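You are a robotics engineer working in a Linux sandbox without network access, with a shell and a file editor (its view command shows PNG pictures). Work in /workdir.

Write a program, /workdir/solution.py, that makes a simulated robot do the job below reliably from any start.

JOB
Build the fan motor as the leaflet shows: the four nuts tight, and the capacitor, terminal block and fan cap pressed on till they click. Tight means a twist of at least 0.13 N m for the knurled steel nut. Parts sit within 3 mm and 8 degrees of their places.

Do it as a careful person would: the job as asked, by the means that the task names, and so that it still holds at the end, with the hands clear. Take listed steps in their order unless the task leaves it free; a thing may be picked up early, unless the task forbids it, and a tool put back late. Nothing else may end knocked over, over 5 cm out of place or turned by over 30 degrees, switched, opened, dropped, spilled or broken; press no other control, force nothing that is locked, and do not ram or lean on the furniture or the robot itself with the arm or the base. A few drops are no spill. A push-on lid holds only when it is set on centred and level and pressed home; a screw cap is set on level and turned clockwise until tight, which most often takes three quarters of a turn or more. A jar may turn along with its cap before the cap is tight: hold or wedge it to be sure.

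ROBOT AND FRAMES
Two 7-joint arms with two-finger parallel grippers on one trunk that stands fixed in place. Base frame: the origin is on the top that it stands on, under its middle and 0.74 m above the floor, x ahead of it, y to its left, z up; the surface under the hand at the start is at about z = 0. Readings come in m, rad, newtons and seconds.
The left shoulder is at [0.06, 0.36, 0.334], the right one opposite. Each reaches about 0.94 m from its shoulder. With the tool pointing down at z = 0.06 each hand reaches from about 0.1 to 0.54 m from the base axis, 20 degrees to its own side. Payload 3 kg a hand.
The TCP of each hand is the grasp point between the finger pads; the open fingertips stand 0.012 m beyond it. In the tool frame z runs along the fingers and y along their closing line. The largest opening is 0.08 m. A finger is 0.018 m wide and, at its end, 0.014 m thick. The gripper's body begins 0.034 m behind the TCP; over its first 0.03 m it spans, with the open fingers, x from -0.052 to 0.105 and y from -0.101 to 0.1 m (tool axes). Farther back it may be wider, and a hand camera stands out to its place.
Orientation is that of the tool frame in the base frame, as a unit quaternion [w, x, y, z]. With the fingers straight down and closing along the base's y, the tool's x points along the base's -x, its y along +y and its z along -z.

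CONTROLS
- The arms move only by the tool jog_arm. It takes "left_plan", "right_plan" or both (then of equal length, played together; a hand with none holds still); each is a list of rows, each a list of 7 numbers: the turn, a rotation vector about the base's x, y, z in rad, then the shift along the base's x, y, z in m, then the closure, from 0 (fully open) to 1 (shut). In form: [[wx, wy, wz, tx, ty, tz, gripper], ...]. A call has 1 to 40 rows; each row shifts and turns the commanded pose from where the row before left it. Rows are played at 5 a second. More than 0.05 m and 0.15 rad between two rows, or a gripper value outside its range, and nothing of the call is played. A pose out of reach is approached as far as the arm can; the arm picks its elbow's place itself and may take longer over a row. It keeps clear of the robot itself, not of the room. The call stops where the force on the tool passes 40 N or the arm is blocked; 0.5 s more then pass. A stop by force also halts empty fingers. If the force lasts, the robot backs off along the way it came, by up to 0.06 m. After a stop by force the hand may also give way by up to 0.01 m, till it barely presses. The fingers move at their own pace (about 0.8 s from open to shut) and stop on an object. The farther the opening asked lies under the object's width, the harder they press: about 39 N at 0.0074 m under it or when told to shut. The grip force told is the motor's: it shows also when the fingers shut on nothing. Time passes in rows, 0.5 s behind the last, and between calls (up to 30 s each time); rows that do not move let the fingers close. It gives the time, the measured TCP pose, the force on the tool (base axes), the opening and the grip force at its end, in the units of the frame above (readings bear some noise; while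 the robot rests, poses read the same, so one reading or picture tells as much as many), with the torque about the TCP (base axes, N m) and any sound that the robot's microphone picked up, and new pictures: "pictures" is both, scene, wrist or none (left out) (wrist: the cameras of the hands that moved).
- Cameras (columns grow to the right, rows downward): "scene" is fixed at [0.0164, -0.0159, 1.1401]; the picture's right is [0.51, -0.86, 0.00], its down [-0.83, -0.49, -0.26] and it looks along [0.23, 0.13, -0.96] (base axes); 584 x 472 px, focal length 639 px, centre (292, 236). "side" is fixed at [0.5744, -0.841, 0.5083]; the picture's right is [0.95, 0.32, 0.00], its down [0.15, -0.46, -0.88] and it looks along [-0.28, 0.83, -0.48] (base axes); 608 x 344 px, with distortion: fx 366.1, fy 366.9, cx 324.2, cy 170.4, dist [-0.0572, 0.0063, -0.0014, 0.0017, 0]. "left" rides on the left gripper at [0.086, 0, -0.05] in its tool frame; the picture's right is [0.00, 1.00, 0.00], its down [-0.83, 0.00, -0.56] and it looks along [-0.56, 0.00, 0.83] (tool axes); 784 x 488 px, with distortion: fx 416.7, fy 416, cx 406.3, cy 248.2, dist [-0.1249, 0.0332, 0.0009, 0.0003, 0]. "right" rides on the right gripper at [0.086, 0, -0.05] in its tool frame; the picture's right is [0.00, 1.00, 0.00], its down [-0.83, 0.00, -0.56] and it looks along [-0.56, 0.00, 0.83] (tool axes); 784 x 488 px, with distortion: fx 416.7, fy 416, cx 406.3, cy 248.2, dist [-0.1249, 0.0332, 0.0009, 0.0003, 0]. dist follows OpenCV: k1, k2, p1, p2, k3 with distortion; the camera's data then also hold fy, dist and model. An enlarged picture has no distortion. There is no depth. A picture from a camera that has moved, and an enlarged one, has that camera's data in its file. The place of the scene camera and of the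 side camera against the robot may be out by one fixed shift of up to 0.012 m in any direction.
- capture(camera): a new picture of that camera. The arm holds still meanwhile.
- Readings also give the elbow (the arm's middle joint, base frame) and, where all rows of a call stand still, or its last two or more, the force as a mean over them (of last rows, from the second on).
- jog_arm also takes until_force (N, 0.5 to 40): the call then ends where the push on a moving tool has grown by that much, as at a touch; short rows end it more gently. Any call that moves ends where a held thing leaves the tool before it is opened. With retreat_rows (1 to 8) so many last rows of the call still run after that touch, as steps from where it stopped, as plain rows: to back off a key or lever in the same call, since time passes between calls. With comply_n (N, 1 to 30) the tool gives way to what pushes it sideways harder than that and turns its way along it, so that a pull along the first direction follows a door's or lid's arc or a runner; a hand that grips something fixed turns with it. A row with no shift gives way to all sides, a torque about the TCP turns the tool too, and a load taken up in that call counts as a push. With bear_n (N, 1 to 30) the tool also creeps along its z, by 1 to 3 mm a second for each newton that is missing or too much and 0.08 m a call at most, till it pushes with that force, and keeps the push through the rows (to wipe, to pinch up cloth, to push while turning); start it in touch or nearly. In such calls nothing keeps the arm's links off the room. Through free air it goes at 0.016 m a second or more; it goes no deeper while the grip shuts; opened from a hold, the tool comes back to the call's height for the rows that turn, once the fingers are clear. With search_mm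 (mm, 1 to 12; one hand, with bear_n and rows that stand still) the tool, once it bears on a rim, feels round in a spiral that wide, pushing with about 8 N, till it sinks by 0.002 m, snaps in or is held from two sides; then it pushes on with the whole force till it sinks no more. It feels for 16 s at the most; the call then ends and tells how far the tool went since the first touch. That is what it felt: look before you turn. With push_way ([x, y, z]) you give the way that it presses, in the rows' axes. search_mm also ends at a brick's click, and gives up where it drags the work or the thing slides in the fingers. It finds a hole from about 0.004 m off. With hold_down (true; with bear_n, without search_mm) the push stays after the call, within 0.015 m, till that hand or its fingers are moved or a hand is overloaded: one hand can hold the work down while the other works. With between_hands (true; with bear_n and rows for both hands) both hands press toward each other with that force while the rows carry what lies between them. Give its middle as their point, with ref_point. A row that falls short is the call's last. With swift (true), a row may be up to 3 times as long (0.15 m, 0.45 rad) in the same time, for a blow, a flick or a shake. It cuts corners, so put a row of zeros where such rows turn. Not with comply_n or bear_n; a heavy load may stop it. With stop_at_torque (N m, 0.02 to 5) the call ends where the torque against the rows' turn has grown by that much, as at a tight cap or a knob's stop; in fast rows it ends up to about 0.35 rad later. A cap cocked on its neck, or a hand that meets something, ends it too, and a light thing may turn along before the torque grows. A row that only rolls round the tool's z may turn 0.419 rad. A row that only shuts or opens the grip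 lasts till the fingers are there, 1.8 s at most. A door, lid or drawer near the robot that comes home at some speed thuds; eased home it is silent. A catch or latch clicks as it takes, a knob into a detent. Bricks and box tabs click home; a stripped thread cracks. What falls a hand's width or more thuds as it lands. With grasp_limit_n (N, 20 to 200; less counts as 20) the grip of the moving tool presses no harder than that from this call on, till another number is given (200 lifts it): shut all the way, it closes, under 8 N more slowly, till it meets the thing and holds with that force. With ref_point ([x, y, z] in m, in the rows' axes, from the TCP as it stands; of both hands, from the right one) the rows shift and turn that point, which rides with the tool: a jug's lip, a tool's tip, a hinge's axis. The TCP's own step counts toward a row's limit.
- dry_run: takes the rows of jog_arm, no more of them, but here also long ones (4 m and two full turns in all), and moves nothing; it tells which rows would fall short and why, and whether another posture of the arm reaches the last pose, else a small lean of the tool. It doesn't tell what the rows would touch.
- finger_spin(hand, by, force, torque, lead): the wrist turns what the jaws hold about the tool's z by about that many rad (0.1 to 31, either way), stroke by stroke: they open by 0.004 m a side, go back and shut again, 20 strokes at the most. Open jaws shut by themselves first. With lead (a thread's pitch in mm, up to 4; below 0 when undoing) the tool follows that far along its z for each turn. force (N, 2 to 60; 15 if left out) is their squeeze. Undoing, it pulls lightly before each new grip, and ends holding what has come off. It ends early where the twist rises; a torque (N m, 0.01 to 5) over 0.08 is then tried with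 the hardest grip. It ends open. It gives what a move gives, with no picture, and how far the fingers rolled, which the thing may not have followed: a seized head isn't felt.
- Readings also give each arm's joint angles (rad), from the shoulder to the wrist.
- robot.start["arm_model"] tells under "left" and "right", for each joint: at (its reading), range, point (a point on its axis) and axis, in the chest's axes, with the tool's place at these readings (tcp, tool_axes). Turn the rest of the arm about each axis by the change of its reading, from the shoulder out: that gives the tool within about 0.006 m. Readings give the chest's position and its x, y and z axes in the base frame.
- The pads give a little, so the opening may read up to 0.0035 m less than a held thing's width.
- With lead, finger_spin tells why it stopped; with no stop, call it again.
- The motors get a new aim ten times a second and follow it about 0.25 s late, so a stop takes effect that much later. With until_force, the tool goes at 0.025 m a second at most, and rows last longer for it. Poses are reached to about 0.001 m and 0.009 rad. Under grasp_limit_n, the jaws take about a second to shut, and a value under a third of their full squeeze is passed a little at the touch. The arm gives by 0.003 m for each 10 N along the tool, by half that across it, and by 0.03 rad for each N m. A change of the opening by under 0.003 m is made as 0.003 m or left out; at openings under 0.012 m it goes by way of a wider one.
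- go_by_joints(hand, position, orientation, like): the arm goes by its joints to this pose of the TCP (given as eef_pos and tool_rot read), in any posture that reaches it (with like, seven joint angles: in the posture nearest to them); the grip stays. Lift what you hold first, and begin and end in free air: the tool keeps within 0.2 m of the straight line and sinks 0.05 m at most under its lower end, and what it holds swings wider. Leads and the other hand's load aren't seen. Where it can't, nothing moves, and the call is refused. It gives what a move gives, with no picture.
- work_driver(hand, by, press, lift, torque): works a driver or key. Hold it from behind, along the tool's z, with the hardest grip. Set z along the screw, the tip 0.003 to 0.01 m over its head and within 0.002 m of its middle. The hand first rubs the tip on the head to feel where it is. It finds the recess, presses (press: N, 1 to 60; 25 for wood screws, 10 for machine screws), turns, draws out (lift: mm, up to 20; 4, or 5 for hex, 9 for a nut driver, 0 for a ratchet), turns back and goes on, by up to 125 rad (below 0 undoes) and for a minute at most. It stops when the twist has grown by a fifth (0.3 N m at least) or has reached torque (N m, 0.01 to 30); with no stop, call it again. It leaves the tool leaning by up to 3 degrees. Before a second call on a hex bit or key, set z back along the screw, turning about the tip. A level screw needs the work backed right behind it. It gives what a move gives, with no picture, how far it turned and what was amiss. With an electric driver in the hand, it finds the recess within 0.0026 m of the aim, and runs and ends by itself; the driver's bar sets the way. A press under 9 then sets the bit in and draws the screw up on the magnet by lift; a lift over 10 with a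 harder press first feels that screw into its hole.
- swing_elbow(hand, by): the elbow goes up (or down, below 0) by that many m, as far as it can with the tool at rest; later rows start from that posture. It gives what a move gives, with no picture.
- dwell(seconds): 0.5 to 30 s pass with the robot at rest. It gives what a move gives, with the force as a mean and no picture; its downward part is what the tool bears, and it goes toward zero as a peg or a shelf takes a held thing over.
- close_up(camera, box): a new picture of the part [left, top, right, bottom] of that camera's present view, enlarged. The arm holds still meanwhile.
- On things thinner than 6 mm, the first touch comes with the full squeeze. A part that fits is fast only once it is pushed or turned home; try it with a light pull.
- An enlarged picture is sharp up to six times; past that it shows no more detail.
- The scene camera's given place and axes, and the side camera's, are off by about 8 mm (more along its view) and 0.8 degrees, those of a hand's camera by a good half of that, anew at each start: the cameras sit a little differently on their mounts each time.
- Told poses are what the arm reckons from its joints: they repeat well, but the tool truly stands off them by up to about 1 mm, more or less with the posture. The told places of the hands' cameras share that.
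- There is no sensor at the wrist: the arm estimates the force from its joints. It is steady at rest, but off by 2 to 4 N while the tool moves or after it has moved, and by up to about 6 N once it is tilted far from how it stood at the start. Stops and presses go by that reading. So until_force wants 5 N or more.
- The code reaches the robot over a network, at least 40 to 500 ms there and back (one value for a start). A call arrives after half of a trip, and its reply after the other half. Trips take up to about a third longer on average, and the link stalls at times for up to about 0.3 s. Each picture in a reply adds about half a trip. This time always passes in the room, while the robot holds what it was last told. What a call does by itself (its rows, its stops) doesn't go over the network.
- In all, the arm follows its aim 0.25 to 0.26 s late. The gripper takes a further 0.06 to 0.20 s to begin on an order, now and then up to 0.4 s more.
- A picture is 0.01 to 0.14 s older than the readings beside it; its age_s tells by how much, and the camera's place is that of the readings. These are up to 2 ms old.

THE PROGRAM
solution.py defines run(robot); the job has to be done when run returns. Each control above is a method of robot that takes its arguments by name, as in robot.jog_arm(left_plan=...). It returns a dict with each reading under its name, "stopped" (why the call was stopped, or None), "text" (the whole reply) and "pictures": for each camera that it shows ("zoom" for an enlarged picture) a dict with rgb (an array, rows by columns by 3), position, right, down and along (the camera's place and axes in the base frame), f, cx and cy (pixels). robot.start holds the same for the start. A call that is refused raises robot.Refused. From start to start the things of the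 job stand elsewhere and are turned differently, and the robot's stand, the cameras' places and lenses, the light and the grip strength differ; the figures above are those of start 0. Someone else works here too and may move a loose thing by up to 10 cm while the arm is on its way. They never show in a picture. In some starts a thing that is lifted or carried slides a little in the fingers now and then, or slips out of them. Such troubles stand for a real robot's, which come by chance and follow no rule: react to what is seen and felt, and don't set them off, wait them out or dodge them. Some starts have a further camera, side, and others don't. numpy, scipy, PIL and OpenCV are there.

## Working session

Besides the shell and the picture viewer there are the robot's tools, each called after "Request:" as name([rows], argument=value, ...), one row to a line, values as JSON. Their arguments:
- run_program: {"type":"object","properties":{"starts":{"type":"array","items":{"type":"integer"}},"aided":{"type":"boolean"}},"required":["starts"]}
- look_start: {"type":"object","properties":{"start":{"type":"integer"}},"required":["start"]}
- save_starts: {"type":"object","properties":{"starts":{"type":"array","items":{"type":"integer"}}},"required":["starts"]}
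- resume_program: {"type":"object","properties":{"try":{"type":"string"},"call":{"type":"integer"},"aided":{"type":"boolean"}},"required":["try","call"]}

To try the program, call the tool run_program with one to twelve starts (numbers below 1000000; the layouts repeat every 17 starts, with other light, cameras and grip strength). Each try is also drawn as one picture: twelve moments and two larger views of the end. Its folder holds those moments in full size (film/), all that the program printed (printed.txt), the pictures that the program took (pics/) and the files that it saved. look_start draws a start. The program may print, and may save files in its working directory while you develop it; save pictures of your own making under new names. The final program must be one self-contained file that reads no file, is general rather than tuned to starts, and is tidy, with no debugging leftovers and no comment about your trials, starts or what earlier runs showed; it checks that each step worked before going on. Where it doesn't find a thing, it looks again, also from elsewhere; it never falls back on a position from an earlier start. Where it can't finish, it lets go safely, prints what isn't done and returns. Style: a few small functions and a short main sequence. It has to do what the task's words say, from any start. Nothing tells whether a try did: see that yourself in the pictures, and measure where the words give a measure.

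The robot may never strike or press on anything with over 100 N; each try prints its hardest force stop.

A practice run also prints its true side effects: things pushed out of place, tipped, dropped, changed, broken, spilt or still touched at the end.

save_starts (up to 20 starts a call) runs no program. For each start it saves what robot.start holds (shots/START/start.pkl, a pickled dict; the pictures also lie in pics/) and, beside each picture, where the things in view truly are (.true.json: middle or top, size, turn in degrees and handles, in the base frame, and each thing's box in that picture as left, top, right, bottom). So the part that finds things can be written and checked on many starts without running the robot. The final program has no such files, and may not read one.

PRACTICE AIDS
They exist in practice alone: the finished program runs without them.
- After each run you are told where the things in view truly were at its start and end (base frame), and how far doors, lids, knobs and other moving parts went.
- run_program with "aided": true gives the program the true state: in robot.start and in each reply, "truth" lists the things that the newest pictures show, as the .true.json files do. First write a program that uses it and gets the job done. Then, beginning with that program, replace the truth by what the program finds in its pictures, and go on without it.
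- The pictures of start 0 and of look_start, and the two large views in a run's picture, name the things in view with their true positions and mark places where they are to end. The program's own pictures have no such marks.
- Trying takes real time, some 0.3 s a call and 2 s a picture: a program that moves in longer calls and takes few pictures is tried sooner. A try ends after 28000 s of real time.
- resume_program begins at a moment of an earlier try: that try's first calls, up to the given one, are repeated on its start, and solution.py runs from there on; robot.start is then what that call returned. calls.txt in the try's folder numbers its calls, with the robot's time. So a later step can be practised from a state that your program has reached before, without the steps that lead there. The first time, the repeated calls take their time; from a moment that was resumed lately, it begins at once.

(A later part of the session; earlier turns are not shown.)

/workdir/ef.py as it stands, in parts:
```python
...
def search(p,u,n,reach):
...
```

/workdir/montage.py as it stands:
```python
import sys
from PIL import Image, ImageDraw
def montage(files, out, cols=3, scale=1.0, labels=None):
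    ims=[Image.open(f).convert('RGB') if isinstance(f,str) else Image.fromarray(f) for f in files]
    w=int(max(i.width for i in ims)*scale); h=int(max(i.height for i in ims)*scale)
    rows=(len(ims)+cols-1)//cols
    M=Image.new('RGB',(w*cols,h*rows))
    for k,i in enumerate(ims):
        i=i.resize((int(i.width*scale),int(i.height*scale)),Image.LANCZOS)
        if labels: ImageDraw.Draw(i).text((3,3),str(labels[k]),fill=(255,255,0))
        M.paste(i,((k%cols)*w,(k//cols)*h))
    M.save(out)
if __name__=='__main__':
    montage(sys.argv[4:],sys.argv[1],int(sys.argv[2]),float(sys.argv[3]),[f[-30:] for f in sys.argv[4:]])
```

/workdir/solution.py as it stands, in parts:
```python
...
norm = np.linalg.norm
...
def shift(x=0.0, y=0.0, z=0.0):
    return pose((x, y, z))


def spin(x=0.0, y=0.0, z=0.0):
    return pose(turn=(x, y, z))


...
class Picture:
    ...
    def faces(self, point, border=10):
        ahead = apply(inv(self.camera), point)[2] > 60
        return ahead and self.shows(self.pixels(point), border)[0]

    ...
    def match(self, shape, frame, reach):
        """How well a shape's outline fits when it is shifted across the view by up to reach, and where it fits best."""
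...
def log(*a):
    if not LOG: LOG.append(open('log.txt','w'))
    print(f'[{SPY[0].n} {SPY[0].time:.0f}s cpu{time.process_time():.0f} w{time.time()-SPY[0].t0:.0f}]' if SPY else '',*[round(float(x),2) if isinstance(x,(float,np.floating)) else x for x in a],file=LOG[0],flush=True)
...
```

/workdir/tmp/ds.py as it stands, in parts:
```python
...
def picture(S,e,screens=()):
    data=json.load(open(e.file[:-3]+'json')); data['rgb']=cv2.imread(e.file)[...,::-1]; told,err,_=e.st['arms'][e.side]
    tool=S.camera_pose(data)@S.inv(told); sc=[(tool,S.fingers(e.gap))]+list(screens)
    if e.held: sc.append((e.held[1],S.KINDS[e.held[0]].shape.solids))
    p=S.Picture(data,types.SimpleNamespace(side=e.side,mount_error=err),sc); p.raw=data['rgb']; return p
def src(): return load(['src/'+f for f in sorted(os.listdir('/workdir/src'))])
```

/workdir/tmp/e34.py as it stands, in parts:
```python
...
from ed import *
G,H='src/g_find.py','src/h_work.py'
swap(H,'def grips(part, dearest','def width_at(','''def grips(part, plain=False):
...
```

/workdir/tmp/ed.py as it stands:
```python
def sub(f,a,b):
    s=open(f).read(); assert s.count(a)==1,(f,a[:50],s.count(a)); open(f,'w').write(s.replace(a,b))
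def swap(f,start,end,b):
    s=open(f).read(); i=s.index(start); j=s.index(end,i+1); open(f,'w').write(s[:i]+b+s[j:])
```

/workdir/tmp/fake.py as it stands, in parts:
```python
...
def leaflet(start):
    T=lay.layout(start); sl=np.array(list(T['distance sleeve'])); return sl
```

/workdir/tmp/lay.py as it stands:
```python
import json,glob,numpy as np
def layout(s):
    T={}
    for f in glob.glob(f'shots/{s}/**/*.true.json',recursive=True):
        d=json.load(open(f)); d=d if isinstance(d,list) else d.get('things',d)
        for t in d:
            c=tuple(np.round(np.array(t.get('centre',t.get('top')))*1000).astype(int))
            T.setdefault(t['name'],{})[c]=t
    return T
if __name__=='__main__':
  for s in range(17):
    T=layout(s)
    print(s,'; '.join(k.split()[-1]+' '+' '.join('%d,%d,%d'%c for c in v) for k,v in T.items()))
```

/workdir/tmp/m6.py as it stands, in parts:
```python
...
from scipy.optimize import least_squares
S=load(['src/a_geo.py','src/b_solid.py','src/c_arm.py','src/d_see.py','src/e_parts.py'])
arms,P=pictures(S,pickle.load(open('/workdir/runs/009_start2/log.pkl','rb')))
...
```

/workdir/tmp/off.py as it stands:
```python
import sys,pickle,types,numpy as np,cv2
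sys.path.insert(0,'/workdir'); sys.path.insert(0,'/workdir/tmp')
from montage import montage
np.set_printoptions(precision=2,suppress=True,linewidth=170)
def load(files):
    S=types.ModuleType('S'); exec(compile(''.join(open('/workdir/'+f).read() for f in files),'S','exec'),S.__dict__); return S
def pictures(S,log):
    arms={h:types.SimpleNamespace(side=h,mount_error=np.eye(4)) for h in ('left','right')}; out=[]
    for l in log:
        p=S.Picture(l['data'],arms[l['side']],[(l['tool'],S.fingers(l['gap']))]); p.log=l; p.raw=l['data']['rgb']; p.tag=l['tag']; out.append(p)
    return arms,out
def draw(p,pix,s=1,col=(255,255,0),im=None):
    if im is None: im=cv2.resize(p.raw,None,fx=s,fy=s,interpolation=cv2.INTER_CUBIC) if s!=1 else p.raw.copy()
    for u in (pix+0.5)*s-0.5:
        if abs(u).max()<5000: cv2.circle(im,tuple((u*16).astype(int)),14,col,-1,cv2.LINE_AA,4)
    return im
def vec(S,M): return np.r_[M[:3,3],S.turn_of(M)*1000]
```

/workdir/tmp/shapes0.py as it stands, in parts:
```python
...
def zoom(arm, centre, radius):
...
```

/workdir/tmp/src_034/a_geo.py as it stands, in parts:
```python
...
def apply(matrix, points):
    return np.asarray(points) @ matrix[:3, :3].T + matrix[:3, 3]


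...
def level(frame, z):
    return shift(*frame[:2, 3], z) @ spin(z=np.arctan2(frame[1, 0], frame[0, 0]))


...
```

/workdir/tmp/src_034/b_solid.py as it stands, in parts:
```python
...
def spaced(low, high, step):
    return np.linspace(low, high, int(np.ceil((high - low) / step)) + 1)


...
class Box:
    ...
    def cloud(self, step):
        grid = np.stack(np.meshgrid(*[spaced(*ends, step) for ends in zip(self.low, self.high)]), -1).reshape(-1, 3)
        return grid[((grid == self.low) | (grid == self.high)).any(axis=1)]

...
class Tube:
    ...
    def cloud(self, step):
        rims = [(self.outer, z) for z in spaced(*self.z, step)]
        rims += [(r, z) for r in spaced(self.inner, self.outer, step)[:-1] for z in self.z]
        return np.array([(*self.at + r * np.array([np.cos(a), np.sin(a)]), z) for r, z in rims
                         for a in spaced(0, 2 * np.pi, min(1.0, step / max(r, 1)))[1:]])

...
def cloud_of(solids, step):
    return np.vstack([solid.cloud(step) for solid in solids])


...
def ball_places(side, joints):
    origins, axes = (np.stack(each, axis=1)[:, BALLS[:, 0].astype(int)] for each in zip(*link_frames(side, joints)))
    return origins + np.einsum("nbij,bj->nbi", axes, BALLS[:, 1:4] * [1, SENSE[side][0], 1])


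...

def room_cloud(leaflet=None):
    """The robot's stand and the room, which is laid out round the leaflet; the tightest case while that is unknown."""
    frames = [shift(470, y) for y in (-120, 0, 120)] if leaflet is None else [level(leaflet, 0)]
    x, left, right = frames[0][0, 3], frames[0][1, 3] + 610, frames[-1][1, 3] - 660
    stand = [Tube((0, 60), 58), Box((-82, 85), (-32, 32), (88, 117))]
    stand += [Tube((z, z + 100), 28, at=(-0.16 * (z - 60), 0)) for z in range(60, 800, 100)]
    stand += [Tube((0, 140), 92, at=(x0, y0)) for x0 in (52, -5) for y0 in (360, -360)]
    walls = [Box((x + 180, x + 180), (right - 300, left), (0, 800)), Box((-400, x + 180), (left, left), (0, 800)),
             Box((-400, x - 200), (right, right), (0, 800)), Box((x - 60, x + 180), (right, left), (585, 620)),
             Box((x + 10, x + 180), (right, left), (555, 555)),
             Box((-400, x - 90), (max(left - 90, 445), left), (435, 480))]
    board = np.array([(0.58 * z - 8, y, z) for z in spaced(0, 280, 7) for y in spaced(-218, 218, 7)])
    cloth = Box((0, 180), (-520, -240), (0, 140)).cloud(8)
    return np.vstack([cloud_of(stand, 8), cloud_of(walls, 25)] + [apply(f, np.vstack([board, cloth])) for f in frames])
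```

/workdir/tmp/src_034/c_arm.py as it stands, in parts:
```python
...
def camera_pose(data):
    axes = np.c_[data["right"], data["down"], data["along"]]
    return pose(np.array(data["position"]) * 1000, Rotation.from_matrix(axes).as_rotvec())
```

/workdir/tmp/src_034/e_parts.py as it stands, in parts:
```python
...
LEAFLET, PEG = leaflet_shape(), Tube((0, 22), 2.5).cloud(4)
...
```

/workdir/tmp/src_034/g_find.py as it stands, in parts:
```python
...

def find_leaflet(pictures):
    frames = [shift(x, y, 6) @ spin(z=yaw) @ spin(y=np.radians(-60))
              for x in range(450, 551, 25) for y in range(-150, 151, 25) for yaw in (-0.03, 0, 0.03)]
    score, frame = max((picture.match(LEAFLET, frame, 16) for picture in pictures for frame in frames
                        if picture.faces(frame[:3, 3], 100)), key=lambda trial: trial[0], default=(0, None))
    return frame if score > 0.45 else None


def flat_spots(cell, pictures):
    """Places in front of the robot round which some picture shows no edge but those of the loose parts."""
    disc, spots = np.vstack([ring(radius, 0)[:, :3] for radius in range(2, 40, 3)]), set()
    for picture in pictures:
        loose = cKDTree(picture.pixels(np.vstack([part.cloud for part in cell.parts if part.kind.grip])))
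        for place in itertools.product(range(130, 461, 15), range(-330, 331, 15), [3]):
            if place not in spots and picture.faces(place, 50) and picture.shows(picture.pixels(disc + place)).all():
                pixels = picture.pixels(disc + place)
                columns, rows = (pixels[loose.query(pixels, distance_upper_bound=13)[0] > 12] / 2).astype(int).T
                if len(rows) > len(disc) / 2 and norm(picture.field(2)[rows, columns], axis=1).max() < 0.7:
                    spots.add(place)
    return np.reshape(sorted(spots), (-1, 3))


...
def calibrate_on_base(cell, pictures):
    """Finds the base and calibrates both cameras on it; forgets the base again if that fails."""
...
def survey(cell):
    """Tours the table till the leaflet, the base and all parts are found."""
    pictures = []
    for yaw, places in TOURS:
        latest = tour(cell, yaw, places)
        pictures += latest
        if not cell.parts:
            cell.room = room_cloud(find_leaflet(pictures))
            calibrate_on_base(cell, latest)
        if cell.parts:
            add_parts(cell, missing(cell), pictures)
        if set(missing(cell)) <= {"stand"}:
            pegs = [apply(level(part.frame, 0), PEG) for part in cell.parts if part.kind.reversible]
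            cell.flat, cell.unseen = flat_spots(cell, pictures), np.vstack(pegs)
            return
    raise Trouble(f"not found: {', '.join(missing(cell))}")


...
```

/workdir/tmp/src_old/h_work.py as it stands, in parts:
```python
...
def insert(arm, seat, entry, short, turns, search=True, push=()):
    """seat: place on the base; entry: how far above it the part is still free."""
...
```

View /workdir/tmp/m.png

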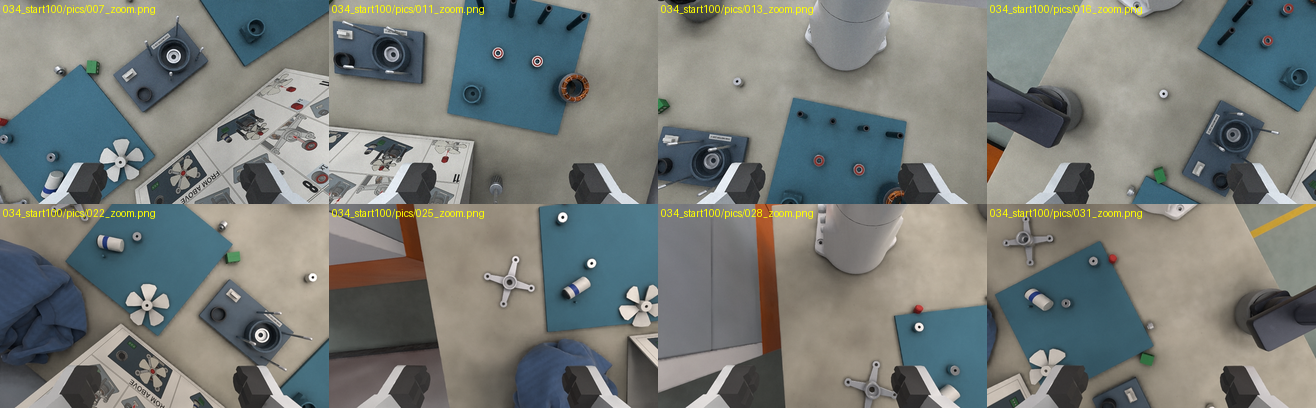

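```bash
cd /workdir; cat > tmp/leaf.py <<'E'
import sys; sys.path.insert(0,'/workdir/tmp')
from ds import *
import time
S=src(); np.set_printoptions(precision=2,suppress=True)
def tour_pics(d):
    st=pickle.load(open(glob.glob(d+'/state*_0bearing.pkl')[0],'rb'))
    n=int(re.search(r'\[(\d+) [^\n]*(?:leaflet|CAL)',open(d+'/log.txt').read())[1])
    closes=[int(l.split()[0]) for l in open(d+'/calls.txt') if 'close_up' in l]; pics=sorted(glob.glob(d+'/pics/*zoom.png'),key=lambda f:int(os.path.basename(f).split('_')[0]))
    out=[]
    for k,f in enumerate(pics[:8]):
        if closes[k]>n: break
        side='left' if k<4 else 'right'
        out.append(picture(S,types.SimpleNamespace(file=f,st=st,side=side,gap=80,held=None)))
    return st,out
if __name__=='__main__':
  for d in sorted(glob.glob('runs/03[2-4]_start*'),key=lambda d:int(d.split('start')[1])%17):
    try: st,P=tour_pics(d)
    except Exception as x: print(d,x); continue
    t=time.time()
    frames=[S.shift(x,y,6)@S.spin(z=yaw)@S.spin(y=np.radians(-60)) for x in range(450,551,25) for y in range(-150,151,25) for yaw in (0,)]
    finds=sorted((p.match(S.LEAFLET,f,16) for p in P for f in frames if p.faces(f[:3,3],100)),key=lambda r:-r[0])
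    sc=[(sum(p.match(S.LEAFLET,f,4)[0] for p in P),f) for s,f in finds[:30]]
    s,f=max(sc,key=lambda r:r[0]); base=[p[1] for p in st['parts'] if p[0]=='base'][0]
    other=max([a for a,g in sc if np.linalg.norm((g-f)[:3,3])>20],default=0)
    print(int(d.split('start')[1])%17,d[5:],len(P),'single %.2f'%finds[0][0],finds[0][1][:2,3].round(),'joint %.2f/%.2f'%(s,other),f[:3,3].round(),'-base',(f-base)[:2,3].round(),'%.0fs'%(time.time()-t))
E
OMP_NUM_THREADS=1 python3 tmp/leaf.py
cat > tmp/x35.py <<'E'
def run(robot):
    r=robot.start
    print({k:v for k,v in r.items() if k.startswith('right')})
    for c in ('scene','side','left','right'):
        try: robot.capture(camera=c)
        except Exception as e: print(e)
E
cp solution.py tmp/sol_034.py; cp tmp/x35.py solution.py
```

```text
0 032_start51 8 single 0.68 [522.  88.] joint 2.12/1.45 [523.  91.   6.] -base [166.  18.] 7s
0 034_start85 8 single 0.71 [523.  91.] joint 2.07/1.31 [525.  91.   6.] -base [166.  16.] 6s
1 034_start86 8 single 0.53 [470.  32.] joint 1.80/1.09 [471.  33.   6.] -base [179. -17.] 6s
1 032_start52 8 single 0.58 [470.  32.] joint 1.87/1.06 [473.  33.   6.] -base [183. -17.] 7s
1 033_start69 8 single 0.55 [468.  32.] joint 1.85/1.09 [470.  32.   6.] -base [180. -17.] 7s
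2 034_start87 8 single 0.65 [524.  89.] joint 2.09/1.28 [523.  89.   6.] -base [163.  -1.] 7s
2 033_start70 8 single 0.66 [523.  89.] joint 2.09/1.28 [523.  88.   5.] -base [163.  -2.] 6s
2 032_start53 8 single 0.70 [522.  89.] joint 2.12/1.30 [523.  91.   6.] -base [164.   0.] 6s
3 034_start88 8 single 0.53 [526.  84.] joint 1.82/1.06 [526.  87.   6.] -base [187.  -2.] 6s
3 033_start71 8 single 0.49 [527.  84.] joint 1.86/1.15 [527.  84.   6.] -base [187.  -5.] 6s
4 032_start55 8 single 0.65 [485. 101.] joint 2.16/1.46 [485. 101.   6.] -base [217.  11.] 6s
4 033_start72 8 single 0.61 [484. 102.] joint 2.19/1.41 [484. 102.   6.] -base [216.  11.] 6s
4 034_start89 8 single 0.69 [487. 101.] joint 2.36/1.50 [485. 100.   7.] -base [215.  11.] 6s
5 032_start56 8 single 0.71 [474. -12.] joint 2.58/1.59 [474. -12.   6.] -base [183.  -2.] 6s
5 034_start90 8 single 0.72 [474. -13.] joint 2.59/1.62 [474. -13.   6.] -base [183.  -3.] 6s
5 033_start73 8 single 0.72 [473. -12.] joint 2.65/1.63 [474. -12.   6.] -base [184.  -2.] 6s
6 033_start74 8 single 0.49 [474.  71.] joint 1.84/1.17 [474.  68.   6.] -base [185. -22.] 6s
6 032_start57 8 single 0.48 [472.  68.] joint 1.79/1.15 [472.  68.   6.] -base [182. -22.] 6s
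7 032_start58 8 single 0.57 [ 528. -120.] joint 1.61/1.01 [ 528. -120.    6.] -base [162. -22.] 7s
7 034_start92 8 single 0.61 [ 528. -120.] joint 1.68/1.03 [ 527. -120.    6.] -base [161. -23.] 7s
8 033_start76 8 single 0.50 [535. -35.] joint 1.68/1.06 [531. -34.   6.] -base [170. -22.] 7s
8 032_start59 8 single 0.53 [537. -37.] joint 1.78/1.13 [530. -35.   6.] -base [167. -23.] 7s
9 033_start77 8 single 0.69 [482.  39.] joint 2.53/1.64 [481.  42.   6.] -base [205.  -4.] 6s
10 032_start61 8 single 0.42 [533.  65.] joint 1.68/1.06 [529.  65.   6.] -base [177.  22.] 7s
10 034_start95 8 single 0.38 [526.  64.] joint 1.71/1.00 [524.  62.   6.] -base [173.  20.] 7s
11 032_start62 8 single 0.60 [485.  61.] joint 2.18/1.36 [480.  60.   7.] -base [194. -52.] 7s
11 033_start79 8 single 0.57 [487.  61.] joint 2.11/1.30 [486.  60.   6.] -base [199. -50.] 7s
12 034_start97 8 single 0.52 [520. 115.] joint 1.63/1.09 [520. 113.   6.] -base [177.  26.] 6s
12 032_start63 8 single 0.48 [521. 117.] joint 1.58/1.03 [523. 113.   6.] -base [180.  27.] 6s
13 033_start81 8 single 0.54 [525. -28.] joint 1.67/1.10 [526. -32.   6.] -base [162. -38.] 7s
14 033_start82 8 single 0.48 [526.  98.] joint 1.75/1.14 [527.  92.   6.] -base [181.  13.] 7s
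14 034_start99 8 single 0.43 [527.  96.] joint 1.58/1.08 [531.  95.   6.] -base [186.  15.] 7s
15 034_start100 8 single 0.64 [522.  88.] joint 2.01/1.28 [522.  87.   5.] -base [168.  -2.] 7s
15 032_start66 8 single 0.71 [522.  89.] joint 2.14/1.24 [522.  90.   5.] -base [169.  -0.] 8s
16 033_start84 8 single 0.62 [535. -38.] joint 2.02/1.32 [534. -37.   6.] -base [189. -23.] 8s
16 034_start101 8 single 0.55 [537. -37.] joint 1.93/1.28 [534. -34.   6.] -base [191. -20.] 8s
```

Request:
resume_program(try="034_start100", call=85)

```text
start 100: the program ran to its end; ended at 190 s after 4 calls; force stops 1, the hardest at 40 N; side effects: none; picture: runs/035_start100/film.png
truly, at the start (base frame, m): motor base middle [0.354, 0.09, 0.041], turned -91.0 degrees; ball bearing middle [0.337, 0.413, 0.017], turned -96.0 degrees; ball bearing middle [0.329, 0.334, 0.017], turned -96.0 degrees; small wound stator middle [0.382, 0.484, 0.029], turned -176.0 degrees; rotor middle [0.61, 0.359, 0.052], turned -141.0 degrees; distance sleeve middle [0.262, 0.471, 0.034], turned -96.0 degrees; distance sleeve middle [0.256, 0.411, 0.034], turned -96.0 degrees; distance sleeve middle [0.251, 0.351, 0.034], turned -96.0 degrees; distance sleeve middle [0.245, 0.292, 0.034], turned -96.0 degrees; end shield middle [0.376, -0.373, 0.009], turned 24.0 degrees; white fan middle [0.458, -0.099, 0.014], turned -1.0 degrees; knurled steel nut middle [0.187, 0.136, 0.007], turned -74.0 degrees; knurled steel nut middle [0.357, -0.207, 0.013], turned -75.0 degrees; knurled steel nut middle [0.221, -0.083, 0.009], turned -90.0 degrees; knurled steel nut middle [0.265, -0.26, 0.013], turned -90.0 degrees; capacitor middle [0.403, -0.24, 0.019], turned -10.0 degrees
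truly, at the end (base frame, m): motor base middle [0.354, 0.09, 0.041], turned -91.0 degrees; ball bearing middle [0.337, 0.413, 0.017], turned -96.0 degrees; ball bearing middle [0.329, 0.334, 0.017], turned -96.0 degrees; small wound stator middle [0.382, 0.484, 0.029], turned -176.0 degrees; rotor middle [0.61, 0.359, 0.052], turned -141.0 degrees; distance sleeve middle [0.262, 0.471, 0.034], turned -96.0 degrees; distance sleeve middle [0.256, 0.411, 0.034], turned -96.0 degrees; distance sleeve middle [0.251, 0.351, 0.034], turned -96.0 degrees; distance sleeve middle [0.245, 0.292, 0.034], turned -96.0 degrees; end shield middle [0.376, -0.373, 0.009], turned 24.0 degrees; white fan middle [0.458, -0.099, 0.014], turned -1.0 degrees; knurled steel nut middle [0.187, 0.136, 0.007], turned -74.0 degrees; knurled steel nut middle [0.357, -0.207, 0.013], turned -75.0 degrees; knurled steel nut middle [0.221, -0.083, 0.009], turned -90.0 degrees; knurled steel nut middle [0.265, -0.26, 0.013], turned -90.0 degrees; capacitor middle [0.403, -0.24, 0.019], turned -10.0 degrees
{'right_eef_pos': [0.3341, -0.5924, 0.2668], 'right_tool_rot': [-0.195, 0.057, 0.978, 0.042], 'right_wrist_force': [-0.6, -0.1, -0.6], 'right_moment': [0.01, 0.09, 0.0], 'right_finger_gap': 0.08, 'right_grasp_force': 0.0, 'right_joint angles': [-0.939, -0.272, 0.297, 2.492, -0.075, 1.283, -0.515], 'right_elbow': [0.074, -0.338, 0.6599]}
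```

```bash
cd /workdir; cp tmp/sol_034.py solution.py; ls runs/035_start100/pics; python3 montage.py tmp/m.png 2 0.8 $(ls runs/035_start100/pics/*.png | tail -4)
```

```text
104_scene.json
104_scene.png
105_side.json
105_side.png
106_left.json
106_left.png
107_right.json
107_right.png
```

View /workdir/tmp/m.png

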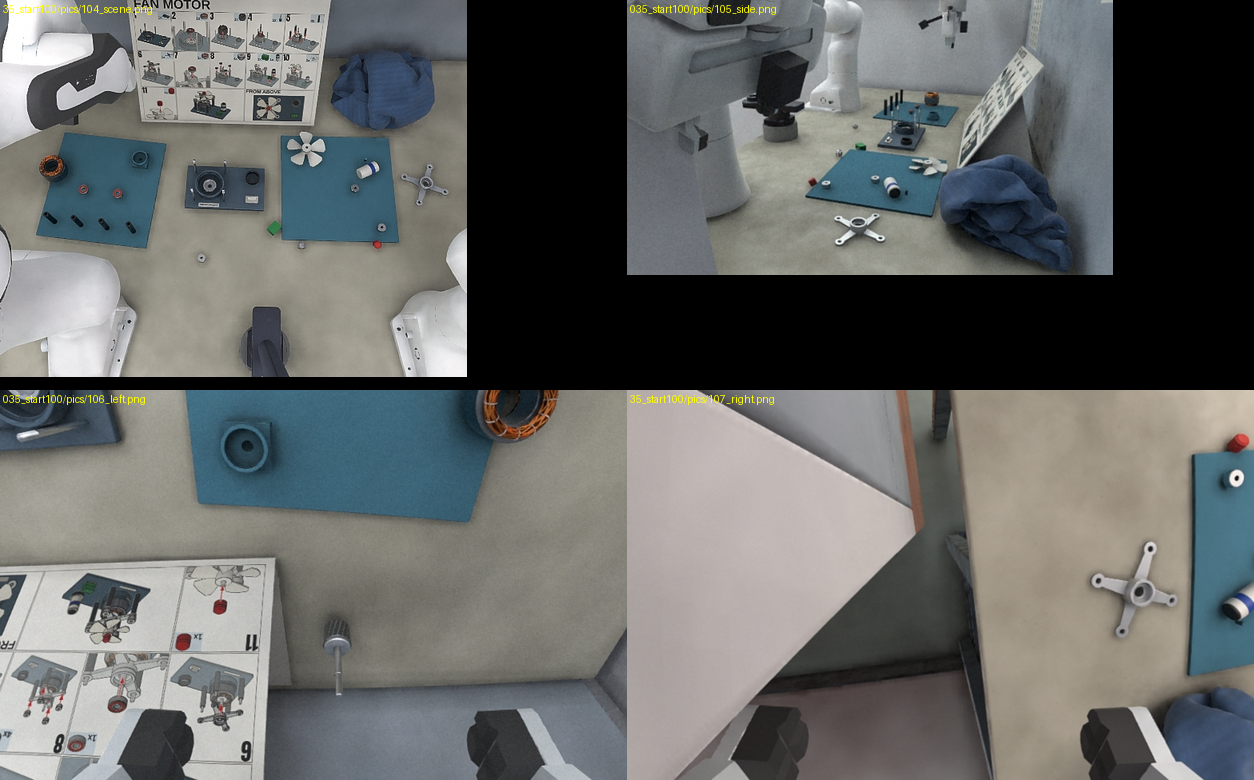

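```bash
cd /workdir; cat > tmp/g.py <<'E'
import sys; sys.path.insert(0,'/workdir/tmp')
from ds import *
S=src(); np.set_printoptions(precision=1,suppress=True)
q=np.array([-0.939, -0.272, 0.297, 2.492, -0.075, 1.283, -0.515])
B=S.ball_places('right',q)[0]
for b,r in zip(B,S.RADII):
    if b[1]-r<-560: print(b,r,'xmin',round(b[0]-r),'ymin',round(b[1]-r))
d=json.load(open('runs/035_start100/pics/107_right.json')); C=S.camera_pose(d); print(C[:3,3])
K=np.array([[d['f'],0,d['cx']],[0,d['fy'],d['cy']],[0,0,1]])
for px in [(362,178),(90,2),(150,395),(355,140),(345,5)]:
    u=cv2.undistortPoints(np.array([[px]],float),K,np.array(d['dist'])).ravel(); w=C[:3,:3]@[*u,1]
    print(px,[ (C[:3,3]+w*(y-C[1,3])/w[1]).round() for y in (-600,)],[(C[:3,3]+w*(z-C[2,3])/w[2]).round() for z in (0,-740)])
E
python3 tmp/g.py; sed -n 1,60p tmp/f.py
```

```text
[ 350.1 -559.9  489. ] 54.0 xmin 296 ymin -614
[ 424.  -617.6  486.9] 50.0 xmin 374 ymin -668
[ 406.3 -612.7  443.7] 50.0 xmin 356 ymin -663
[ 387.5 -607.4  397.6] 50.0 xmin 338 ymin -657
[ 349.7 -670.7  323.3] 40.0 xmin 310 ymin -711
[ 354.3 -635.1  325.5] 40.0 xmin 314 ymin -675
[ 359.  -599.4  327.7] 40.0 xmin 319 ymin -639
[ 363.6 -563.8  329.8] 40.0 xmin 324 ymin -604
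[ 368.2 -528.2  332. ] 40.0 xmin 328 ymin -568
[ 275.6 -590.6  360.5] 21.0 xmin 255 ymin -612
[ 311.  -595.3  362.9] 24.0 xmin 287 ymin -619
[ 381.6 -600.6  298.8] 34.0 xmin 348 ymin -635
[ 331.8 -634.9  271.7] 22.0 xmin 310 ymin -657
[ 337.2 -593.3  274.3] 22.0 xmin 315 ymin -615
[ 342.6 -551.8  276.8] 22.0 xmin 321 ymin -574
[ 273.9 -589.9  345.9]
(362, 178) [array([ 281., -600.,  108.])] [array([ 284., -605.,    0.]), array([ 305., -636., -740.])]
(90, 2) [array([ 266., -600.,  329.])] [array([ 114., -800.,    0.]), array([ -228., -1249.,  -740.])]
(150, 395) [array([ 281., -600.,  331.])] [array([ 453., -831.,    0.]), array([  835., -1346.,  -740.])]
(355, 140) [array([ 260., -600.,  128.])] [array([ 253., -606.,    0.]), array([ 207., -640., -740.])]
(345, 5) [array([ 138., -600.,  -26.])] [array([ 147., -599.,    0.]), array([-125., -619., -740.])]
import sys,os; sys.path.insert(0,'/workdir/tmp')
from off import *
from fake import Fake
import lay,time
os.chdir('/workdir')
for st in map(int,sys.argv[1:]):
    S=load(['src/'+f for f in sorted(os.listdir('src'))]+['tmp/dev.py'])
    r=Fake(S,st); F=pickle.load(open(f'tmp/found{st}.pkl','rb')); os.makedirs(f'/tmp/fake{st}',exist_ok=True); S.LOG.append(open(f'/tmp/fake{st}/log.txt','w'))
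    S.OVERLAYS=False; S.locate=lambda shape,frames,*a: (frames[0],1.0); S.recognise=lambda *a: True; S.proud=lambda *a: 0; S.pickle=types.SimpleNamespace(dump=lambda *a:0); S.open=lambda *a:None
    def survey(cell):
        r.cell=cell; cell.room=S.room_cloud()
        S.tour(cell,*S.TOURS[0]); cell.room=F['room']
        cell.parts=[S.Part(n,f) for n,f in F['parts']]; cell.flat=np.array(F['flat']); cell.unseen=np.zeros((0,3))
        for p in cell.parts:
            if p.frame[2,2]>.99: p.stand(S.UP)
        K=int(os.environ.get('FROM',0))
        for step in S.STEPS[:K]:
            p=[p for p in cell.named(step.name) if not p.built][0]; p.frame=cell.base.frame@step.seat; p.built=True; cell.done.append(step)
    S.survey=survey
    S.build=lambda cell,step,b=S.build: step in cell.done or (len(cell.done)<int(os.environ.get('TO',99)) and b(cell,step))
    def close_on(arm,part,f=S.close_on): r.width=S.width_at(part,S.inv(arm.tool)@part.frame)/1000; f(arm,part)
    S.close_on=close_on
    t=time.time(); print(st,end=' '); S.run(r); print('   hops',r.hops,'%.0fs'%(time.time()-t),flush=True)
```

```bash
cd /workdir; python3 - <<'E'
import sys; sys.path.insert(0,'tmp')
from ed import *
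swap('src/b_solid.py','def room_cloud','\0','') if 0 else None
s=open('src/b_solid.py').read()
i=s.index('def room_cloud')
s=s[:i]+'''def room_round(leaflet):
    """The leaflet with the cloth beside it, and the walls, the cabinet, the shelf and the sill that stand round it."""
    x, left, right = leaflet[0, 3], leaflet[1, 3] + 610, leaflet[1, 3] - 660
    walls = [Box((x + 180, x + 180), (right - 300, left), (0, 800)), Box((-400, x + 180), (left, left), (0, 800)),
             Box((-400, x - 200), (right - 300, right), (0, 800)), Box((x - 60, x + 180), (right, left), (585, 620)),
             Box((x + 10, x + 180), (right, left), (555, 555)),
             Box((-400, x - 90), (max(left - 90, 445), left), (435, 480))]
    board = np.array([(0.58 * z - 8, y, z) for z in spaced(0, 280, 7) for y in spaced(-218, 218, 7)])
    cloth = Box((0, 180), (-520, -240), (0, 140)).cloud(8)
    return np.vstack([cloud_of(walls, 25), apply(level(leaflet, 0), np.vstack([board, cloth]))])


def room_cloud(leaflet=None):
    """The robot's stand and the room; while the leaflet is not found, all that may be in the way."""
    stand = [Tube((0, 60), 58), Box((-82, 85), (-32, 32), (88, 117))]
    stand += [Tube((z, z + 100), 28, at=(-0.16 * (z - 60), 0)) for z in range(60, 800, 100)]
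    stand += [Tube((0, 140), 92, at=(x, y)) for x in (52, -5) for y in (360, -360)]
    leaflets = [shift(470, -120), shift(470, 0), shift(470, 120), shift(520, 120)] if leaflet is None else [leaflet]
    return np.vstack([cloud_of(stand, 8), *map(room_round, leaflets)])


'''
open('src/b_solid.py','w').write(s)
swap('src/g_find.py','def find_leaflet','def flat_spots','''def find_leaflet(pictures):
    """The pose of the leaflet that all pictures together bear out best, if any."""
    frames = [shift(x, y, 6) @ spin(y=np.radians(-60)) for x in range(450, 551, 25) for y in range(-150, 151, 25)]
    finds = sorted((picture.match(LEAFLET, frame, 16) for picture in pictures for frame in frames
                    if picture.faces(frame[:3, 3], 100)), key=lambda find: -find[0])
    score, frame = max(((sum(picture.match(LEAFLET, frame, 8)[0] for picture in pictures), frame)
                        for _, frame in finds[:30]), key=lambda find: find[0], default=(0, None))
    return frame if score > 0.8 else None


''')
sub('src/g_find.py','''        if not cell.parts:
            cell.room = room_cloud(find_leaflet(pictures))
            calibrate_on_base(cell, latest)
''','''        cell.room = room_cloud(find_leaflet(pictures))
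        if not cell.parts:
            calibrate_on_base(cell, latest)
''')
E
tail -c 300 src/b_solid.py; head -c 200 src/c_arm.py
cat > tmp/leaf2.py <<'E'
import sys; sys.path.insert(0,'/workdir/tmp')
from leaf import *
for d in sorted(glob.glob('runs/03[2-4]_start*'),key=lambda d:int(d.split('start')[1])%17):
    st,P=tour_pics(d)
    for p in P: p.arm.mount_error=np.eye(4)
    f=S.find_leaflet(P)
    print(int(d.split('start')[1])%17,d[5:],None if f is None else (f[:3,3].round().tolist(),round(sum(p.match(S.LEAFLET,f,8)[0] for p in P),2)),end=' | ')
E
OMP_NUM_THREADS=1 python3 tmp/leaf2.py
```

```text
z in range(60, 800, 100)]
    stand += [Tube((0, 140), 92, at=(x, y)) for x in (52, -5) for y in (360, -360)]
    leaflets = [shift(470, -120), shift(470, 0), shift(470, 120), shift(520, 120)] if leaflet is None else [leaflet]
    return np.vstack([cloud_of(stand, 8), *map(room_round, leaflets)])



# ---------------------------------------------------------------- moving the arms

FULL_OPENING = 80
JOINT_WEIGHTS = np.array([1, 1, 1, 1, 1.8, 1, 0.4])
MOUNT = shift(86, 0, -50) @ spin(y=np.radians0 032_start51 ([517.0, 90.0, 5.0], 1.76) | 0 034_start85 ([522.0, 89.0, 6.0], 2.01) | 1 034_start86 ([472.0, 27.0, 6.0], 1.81) | 1 032_start52 ([471.0, 25.0, 6.0], 1.89) | 1 033_start69 ([477.0, 27.0, 6.0], 1.8) | 2 034_start87 ([529.0, 90.0, 6.0], 1.83) | 2 033_start70 ([525.0, 90.0, 6.0], 2.0) | 2 032_start53 ([524.0, 92.0, 6.0], 1.94) | 3 034_start88 ([521.0, 87.0, 6.0], 1.81) | 3 033_start71 ([533.0, 80.0, 4.0], 1.67) | 4 032_start55 ([483.0, 106.0, 6.0], 1.81) | 4 033_start72 ([483.0, 102.0, 6.0], 1.83) | 4 034_start89 ([486.0, 97.0, 4.0], 1.97) | 5 032_start56 ([473.0, -15.0, 6.0], 2.39) | 5 034_start90 ([467.0, -5.0, 6.0], 2.6) | 5 033_start73 ([469.0, -12.0, 6.0], 2.42) |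 6 033_start74 ([471.0, 71.0, 6.0], 1.75) | 6 032_start57 ([471.0, 65.0, 6.0], 1.75) | 7 032_start58 ([522.0, -115.0, 6.0], 1.59) | 7 034_start92 ([518.0, -121.0, 6.0], 1.68) | 8 033_start76 ([533.0, -36.0, 6.0], 1.66) | 8 032_start59 ([535.0, -35.0, 6.0], 1.46) | 9 033_start77 ([480.0, 36.0, 6.0], 2.45) | 10 032_start61 ([525.0, 65.0, 6.0], 1.61) | 10 034_start95 ([526.0, 63.0, 6.0], 1.59) | 11 032_start62 ([483.0, 59.0, 6.0], 2.21) | 11 033_start79 ([486.0, 59.0, 6.0], 2.13) | 12 034_start97 ([517.0, 116.0, 6.0], 1.36) | 12 032_start63 ([532.0, 116.0, 6.0], 1.5) | 13 033_start81 ([524.0, -36.0, 6.0], 1.74) | 14 033_start82 ([530.0, 97.0, 7.0], 1.83) | 14 034_start99 ([524.0, 94.0, 6.0], 1.59) | 15 034_start100 ([528.0, 83.0, 7.0], 1.69) | 15 032_start66 ([517.0, 90.0, 6.0], 1.9) | 16 033_start84 ([533.0, -34.0, 6.0], 1.71) | 16 034_start101 ([539.0, -43.0, 6.0], 1.89) | 
```

```bash
cd /workdir; awk '/STEP 0/{f=1} f' runs/034_start101/log.txt | cut -c1-215 | head -75
```

```text
[56 131s cpu53 w356] STEP 0 bearing
[57 143s cpu57 w387] PICK left bearing [321.27 193.52  15.81] top [324.12 191.81 210.  ] tool [  321.52   193.37    27.8    609.29 -3063.12   -25.97] slant [0. 0. 0.] [ 0.48 -0.53  0.09  2.94  0.07  0.76  0.91]
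[58 143s cpu59 w397]   see recognise bearing fit 0 like 0.87 clear 1.0 [321.91 193.54  11.94   0.13   7.31 100.01]  [1.8, 1.81, 1.83, 0.52, 0.3, 0.5, 0.32, 0.78, 1.63, 1.73, 0.9, 0.28, 0.79, 0.89, np.float64(0.6)]
[60 147s cpu59 w403]   see refine bearing fit 0.84 like 0.82 clear 1.0 [322.03 193.59  11.61  -3.83   3.67 100.01] d [ 0.11  0.06 -0.33] 
[62 152s cpu59 w410]   see refine bearing fit 0.85 like 0.85 clear 1.0 [321.86 193.5   11.98  -1.48   6.07 100.03] d [-0.17 -0.1   0.36] 
[63 154s cpu59 w412]   gripped bearing 20.1 want 21.85 N 39.8 [-0.5 -0.7  1.9]
[65 157s cpu60 w418] INSTALL left bearing (-35, 0, 17)
[67 160s cpu60 w423]   see check_load bearing fit 0.89 like 0.73 clear 1.0 [ 342.27   21.28  194.45   -2.06    3.21 -240.96] d [-0.14 -0.09  0.19] 
[67 160s cpu60 w423]   held bearing gap 20.1 [  -0.57   -0.    -16.17    0.09   -0.63 -292.38] change [ 0.   -0.07  0.   -0.   -0.    0.  ]
[68 160s cpu61 w426]   see check_base base fit 0.79 like 0.76 clear 1.0 [  343.15   -13.85    -0.47     0.51     0.57 -1548.62] d [-0.    0.03 -0.47] 
[69 163s cpu61 w429]    > jog_arm  stopped in row 6 (left hand): the held thing left the tool; the commanded pose is now the measured one
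[69 163s cpu61 w429] TROUBLE stopped in row 6 (left hand): the held thing left the tool; the commanded pose is now the measured one in build advance install move
[70 164s cpu61 w430] TROUBLE a part slipped out of the fingers in withdraw slide jog _cmd command
[73 170s cpu61 w435] FIND bearing [342.28  20.88  51.93]
[75 172s cpu62 w440]   cand bearing
[75 172s cpu64 w445]   cand bearing
[77 176s cpu65 w451]   cand bearing
[77 176s cpu67 w454]   cand bearing 0.46@[ 242. -159.   25.] 0.40@[221. 113.  24.] 0.38@[444. 100.  24.]
[79 182s cpu69 w462]   see recognise bearing fit 0 like 0.45 clear 1.0 [  243.38  -161.21    26.66 -2368.35     3.76  2033.65]  [np.float64(0.52), np.float64(1.06), np.float64(0.21), np.float64(0.99), np.float64(0.7
[80 190s cpu71 w470] PICK left bearing [ 239.92 -161.15   26.14] top [ 294.18 -162.06  210.  ] tool [  252.36  -161.36    34.11 -3085.32    26.03   574.74] slant [0. 0. 0.] [ 0.99  0.32  0.07  1.96  0.34  1.08 -2.28
[81 190s cpu72 w473]   see recognise bearing fit 0 like 0.46 clear 1.0 [  239.    -168.14     3.6  -1445.92    21.95  2778.75]  [np.float64(0.05), np.float64(0.14), np.float64(0.01), np.float64(0.37), np.float64(0.3
[83 193s cpu72 w478]   see refine bearing fit 0.05 like 0.07 clear 1.0 [  238.58  -167.96     3.   -1445.48    22.13  2778.9 ] d [-0.41  0.18 -0.6 ] 
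[83 193s cpu72 w478] TROUBLE the bearing is not where it was in advance take_part pick refine
[89 208s cpu75 w496] PICK left bearing [ 236.13 -168.08    5.6 ] top [ 243.25 -168.23  210.  ] tool [  231.62  -167.99    22.68   -30.96 -3050.31    -1.41] slant [0. 0. 0.] [ 1.45  0.21 -0.24  2.13  0.18  0.85  1.07
[90 208s cpu77 w501]   see recognise bearing fit 0 like -0.05 clear 1.0 [  239.    -168.14     3.6  -1445.92    21.95  2778.75]  [np.float64(0.21), np.float64(0.3), np.float64(0.18), np.float64(0.4), np.float64(0.91
[90 208s cpu77 w501] TROUBLE the bearing is gone from its place in build advance take_part pick
[93 213s cpu77 w506] FIND bearing [ 236.13 -168.08    5.6 ]
[96 216s cpu77 w512]   cand bearing
[96 216s cpu78 w514]   cand bearing
[98 220s cpu79 w520]   cand bearing
[98 220s cpu81 w522]   cand bearing 0.44@[ 469. -160.   25.] 0.42@[ 239. -164.   19.] 0.39@[ 236. -379.   25.]
[103 232s cpu82 w540]   see recognise bearing fit 0 like 0.46 clear 1.0 [  462.61  -164.1     21.3  -1070.01  1091.35  1273.71]  [np.float64(0.24), np.float64(1.05), np.float64(0.06), np.float64(1.04), np.float64(1.
[107 245s cpu86 w561] PICK left bearing [325.89 273.24  15.77] top [375.81 258.51 210.  ] tool [  326.1    273.31    27.77     0.   -3123.87     8.83] slant [0. 0. 0.] [-0.71 -0.9   1.12  2.81  0.93  1.09 -0.37]
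[108 245s cpu87 w564]   see recognise bearing fit 0 like 0.95 clear 1.0 [326.51 273.72  11.91  -5.73  16.27 100.03]  [1.95, 1.94, 1.93, 0.43, np.float64(0.56), 0.41, np.float64(0.54), 1.0, 1.25, 1.3, 1.0, 0.52, 0.88
[110 248s cpu87 w569]   see refine bearing fit 0.64 like 0.84 clear 1.0 [326.62 273.69  11.63   5.22   2.13  99.99] d [ 0.06 -0.07 -0.28] 
[112 252s cpu87 w575]   see refine bearing fit 0.86 like 0.85 clear 1.0 [326.29 273.52  12.06   3.05   6.38 100.  ] d [-0.31 -0.16  0.43] 
[113 254s cpu87 w577]   gripped bearing 20.5 want 21.94 N 40.0 [-0.8  0.5  2.5]
[115 258s cpu88 w585] INSTALL left bearing (-35, 0, 17)
[120 265s cpu88 w600]   see check_load bearing fit 0.98 like 0.96 clear 0.84 [  341.83    21.19   195.76    -4.04     4.7  -2853.46] d [-0.28  0.12 -0.01] 
[120 265s cpu88 w600]   held bearing gap 20.5 [ -0.12   0.   -14.85  -0.05  -0.97 100.22] change [-0.   -0.19  0.    0.   -0.   -0.  ]
[121 265s cpu89 w603]   see check_base base fit 0.8 like 0.79 clear 1.0 [  343.33   -13.8     -0.3      0.8     -0.45 -1548.32] d [ 0.14  0.04 -0.3 ] 
[123 268s cpu89 w609]   see check_load bearing fit 0.97 like 0.95 clear 0.84 [  343.31    21.82    40.79     6.01     6.48 -2862.16] d [-0.12 -0.04  0.06] 
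[123 268s cpu89 w609]   held bearing gap 20.5 [ -0.12  -0.19 -14.85  -0.05  -0.97 100.22] change [ 0.  0.  0.  0. -0. -0.]
[124 268s cpu90 w612]   see check_base base fit 0.67 like 0.58 clear 0.82 [  343.3    -13.73    -0.5      0.47    -0.31 -1548.4 ] d [-0.05  0.07 -0.5 ] 
[125 272s cpu90 w617]   lowered [ 0.11 -0.76 -0.16] [-0.6 -1.7  1.9] [ 0.85  0.35  0.02  2.56 -0.06  0.23 -2.02] ''
[126 273s cpu90 w621]   let go 24.3 [-0.3  0.1  3.7] ''
[127 276s cpu90 w625] MEND bearing
[130 281s cpu91 w636]   see check_base base fit 0.65 like 0.65 clear 0.82 [  343.01   -13.49    -0.48     0.57    -0.42 -1552.04] d [-0.31  0.23 -0.48] 
[132 287s cpu91 w643]    > jog_arm {'until_force': 7} stopped in row 14 (left hand): 
[132 287s cpu91 w643]      at [342.4  21.9  43.5] [ 1.2 -2.5  1.9] [0.26, 0.3, 0.18] gap 11.0
[133 288s cpu91 w648]      at [342.4  21.8  43.4] [ 0.5 -1.5  6.6] [0.26, 0.35, 0.16] gap 11.0
[134 305s cpu91 w701]    > jog_arm {'bear_n': 10, 'search_mm': 3} the left tool went since the first touch: [-0.0027, -0.001, 0.0]
[134 305s cpu91 w701]      at [339.9  20.7  43.3] [-0.7 -2.1 10.2] [0.06, 0.15, 0.05] gap 11.0
[134 305s cpu91 w701] TROUBLE the bearing does not go in in drop mend lower
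[138 313s cpu91 w711] MEND bearing
[144 325s cpu93 w730]   see check_base base fit 0.73 like 0.47 clear 0.76 [  343.28   -13.16     0.44     0.32     0.14 -1552.47] d [0.26 0.32 0.44] 
[146 331s cpu93 w736]    > jog_arm {'until_force': 7} stopped in row 13 (right hand): 
[146 331s cpu93 w736]      at [342.9  21.9  43.7] [0.  1.  2.1] [-0.28, -0.04, -0.1] gap 10.6
[147 332s cpu93 w739]      at [343.1  22.2  43.6] [-1.5 -0.8  9.5] [-0.35, 0.0, -0.09] gap 10.6
[148 349s cpu93 w784]    > jog_arm {'bear_n': 10, 'search_mm': 3} the right tool went since the first touch: [-0.0026, 0.0003, -0.0001]
[148 349s cpu93 w784]      at [340.5  22.8  43.4] [ 1.2 -3.3  7.6] [-0.01, 0.19, -0.17] gap 10.6
[148 349s cpu93 w784] TROUBLE the bearing does not go in in advance mend lower
[152 357s cpu93 w796] MEND bearing
[155 362s cpu95 w807]   see check_base base fit 0.79 like 0.69 clear 0.95 [  343.51   -13.02     0.76    -1.12    -0.47 -1552.89] d [0.25 0.18 0.76] 
[157 368s cpu95 w811]    > jog_arm {'until_force': 7} stopped in row 13 (right hand): 
[157 368s cpu95 w811]      at [343.4  22.8  45.5] [2.6 1.6 3. ] [-0.1, 0.08, -0.02] gap 10.6
[158 369s cpu95 w814]      at [343.8  22.9  44.7] [3.5 0.9 7.6] [-0.1, 0.05, 0.01] gap 10.6
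[159 376s cpu95 w825]    > jog_arm {'bear_n': 10, 'search_mm': 3} the right tool went since the first touch: [0.0045, 0.001, -0.0081]
[159 376s cpu95 w825]    > jog_arm {'bear_n': 10, 'search_mm': 3} stopped in row 2 (right hand): it sank and bears again, or is held from two sides; the commanded pose is now the measured one
[159 376s cpu95 w825]      at [348.2  23.7  36.6] [-0.3  1.   0.8] [-0.12, -0.05, -0.06] gap 10.6
[159 376s cpu95 w825]   lowered [5.31 1.71 0.15] [-0.3  1.   0.8] [ 0.49  0.46  0.36  2.41 -0.47  0.34  1.24] ''
[161 378s cpu95 w830]   proud bearing 0.21 fit 0.8 like 0.71 clear 0.94 [-0.16 -0.2   0.18  1.02 -1.9   0.  ] 
[162 381s cpu95 w833] STEP 1 stator
[165 394s cpu103 w868] PICK left stator [195.74 420.86  20.1 ] top [319.27 369.97 210.  ] tool [  197.89   419.93    37.91  -457.38 -2304.88  -196.35] slant [ 44.42 -18.29  60.05] [ 0.   -0.17  0.12  2.62 -0.19  1.4
[166 394s cpu105 w874]   see recognise stator fit 0 like 0.69 clear 1.0 [195.16 421.25  -2.87   1.4  -10.    -0.01]  [np.float64(1.44), 1.27, np.float64(1.45), 0.62, 0.46, 0.8, 0.72, 0.68, 0.72, 0.81, 0.79, 0.78, 0.
```

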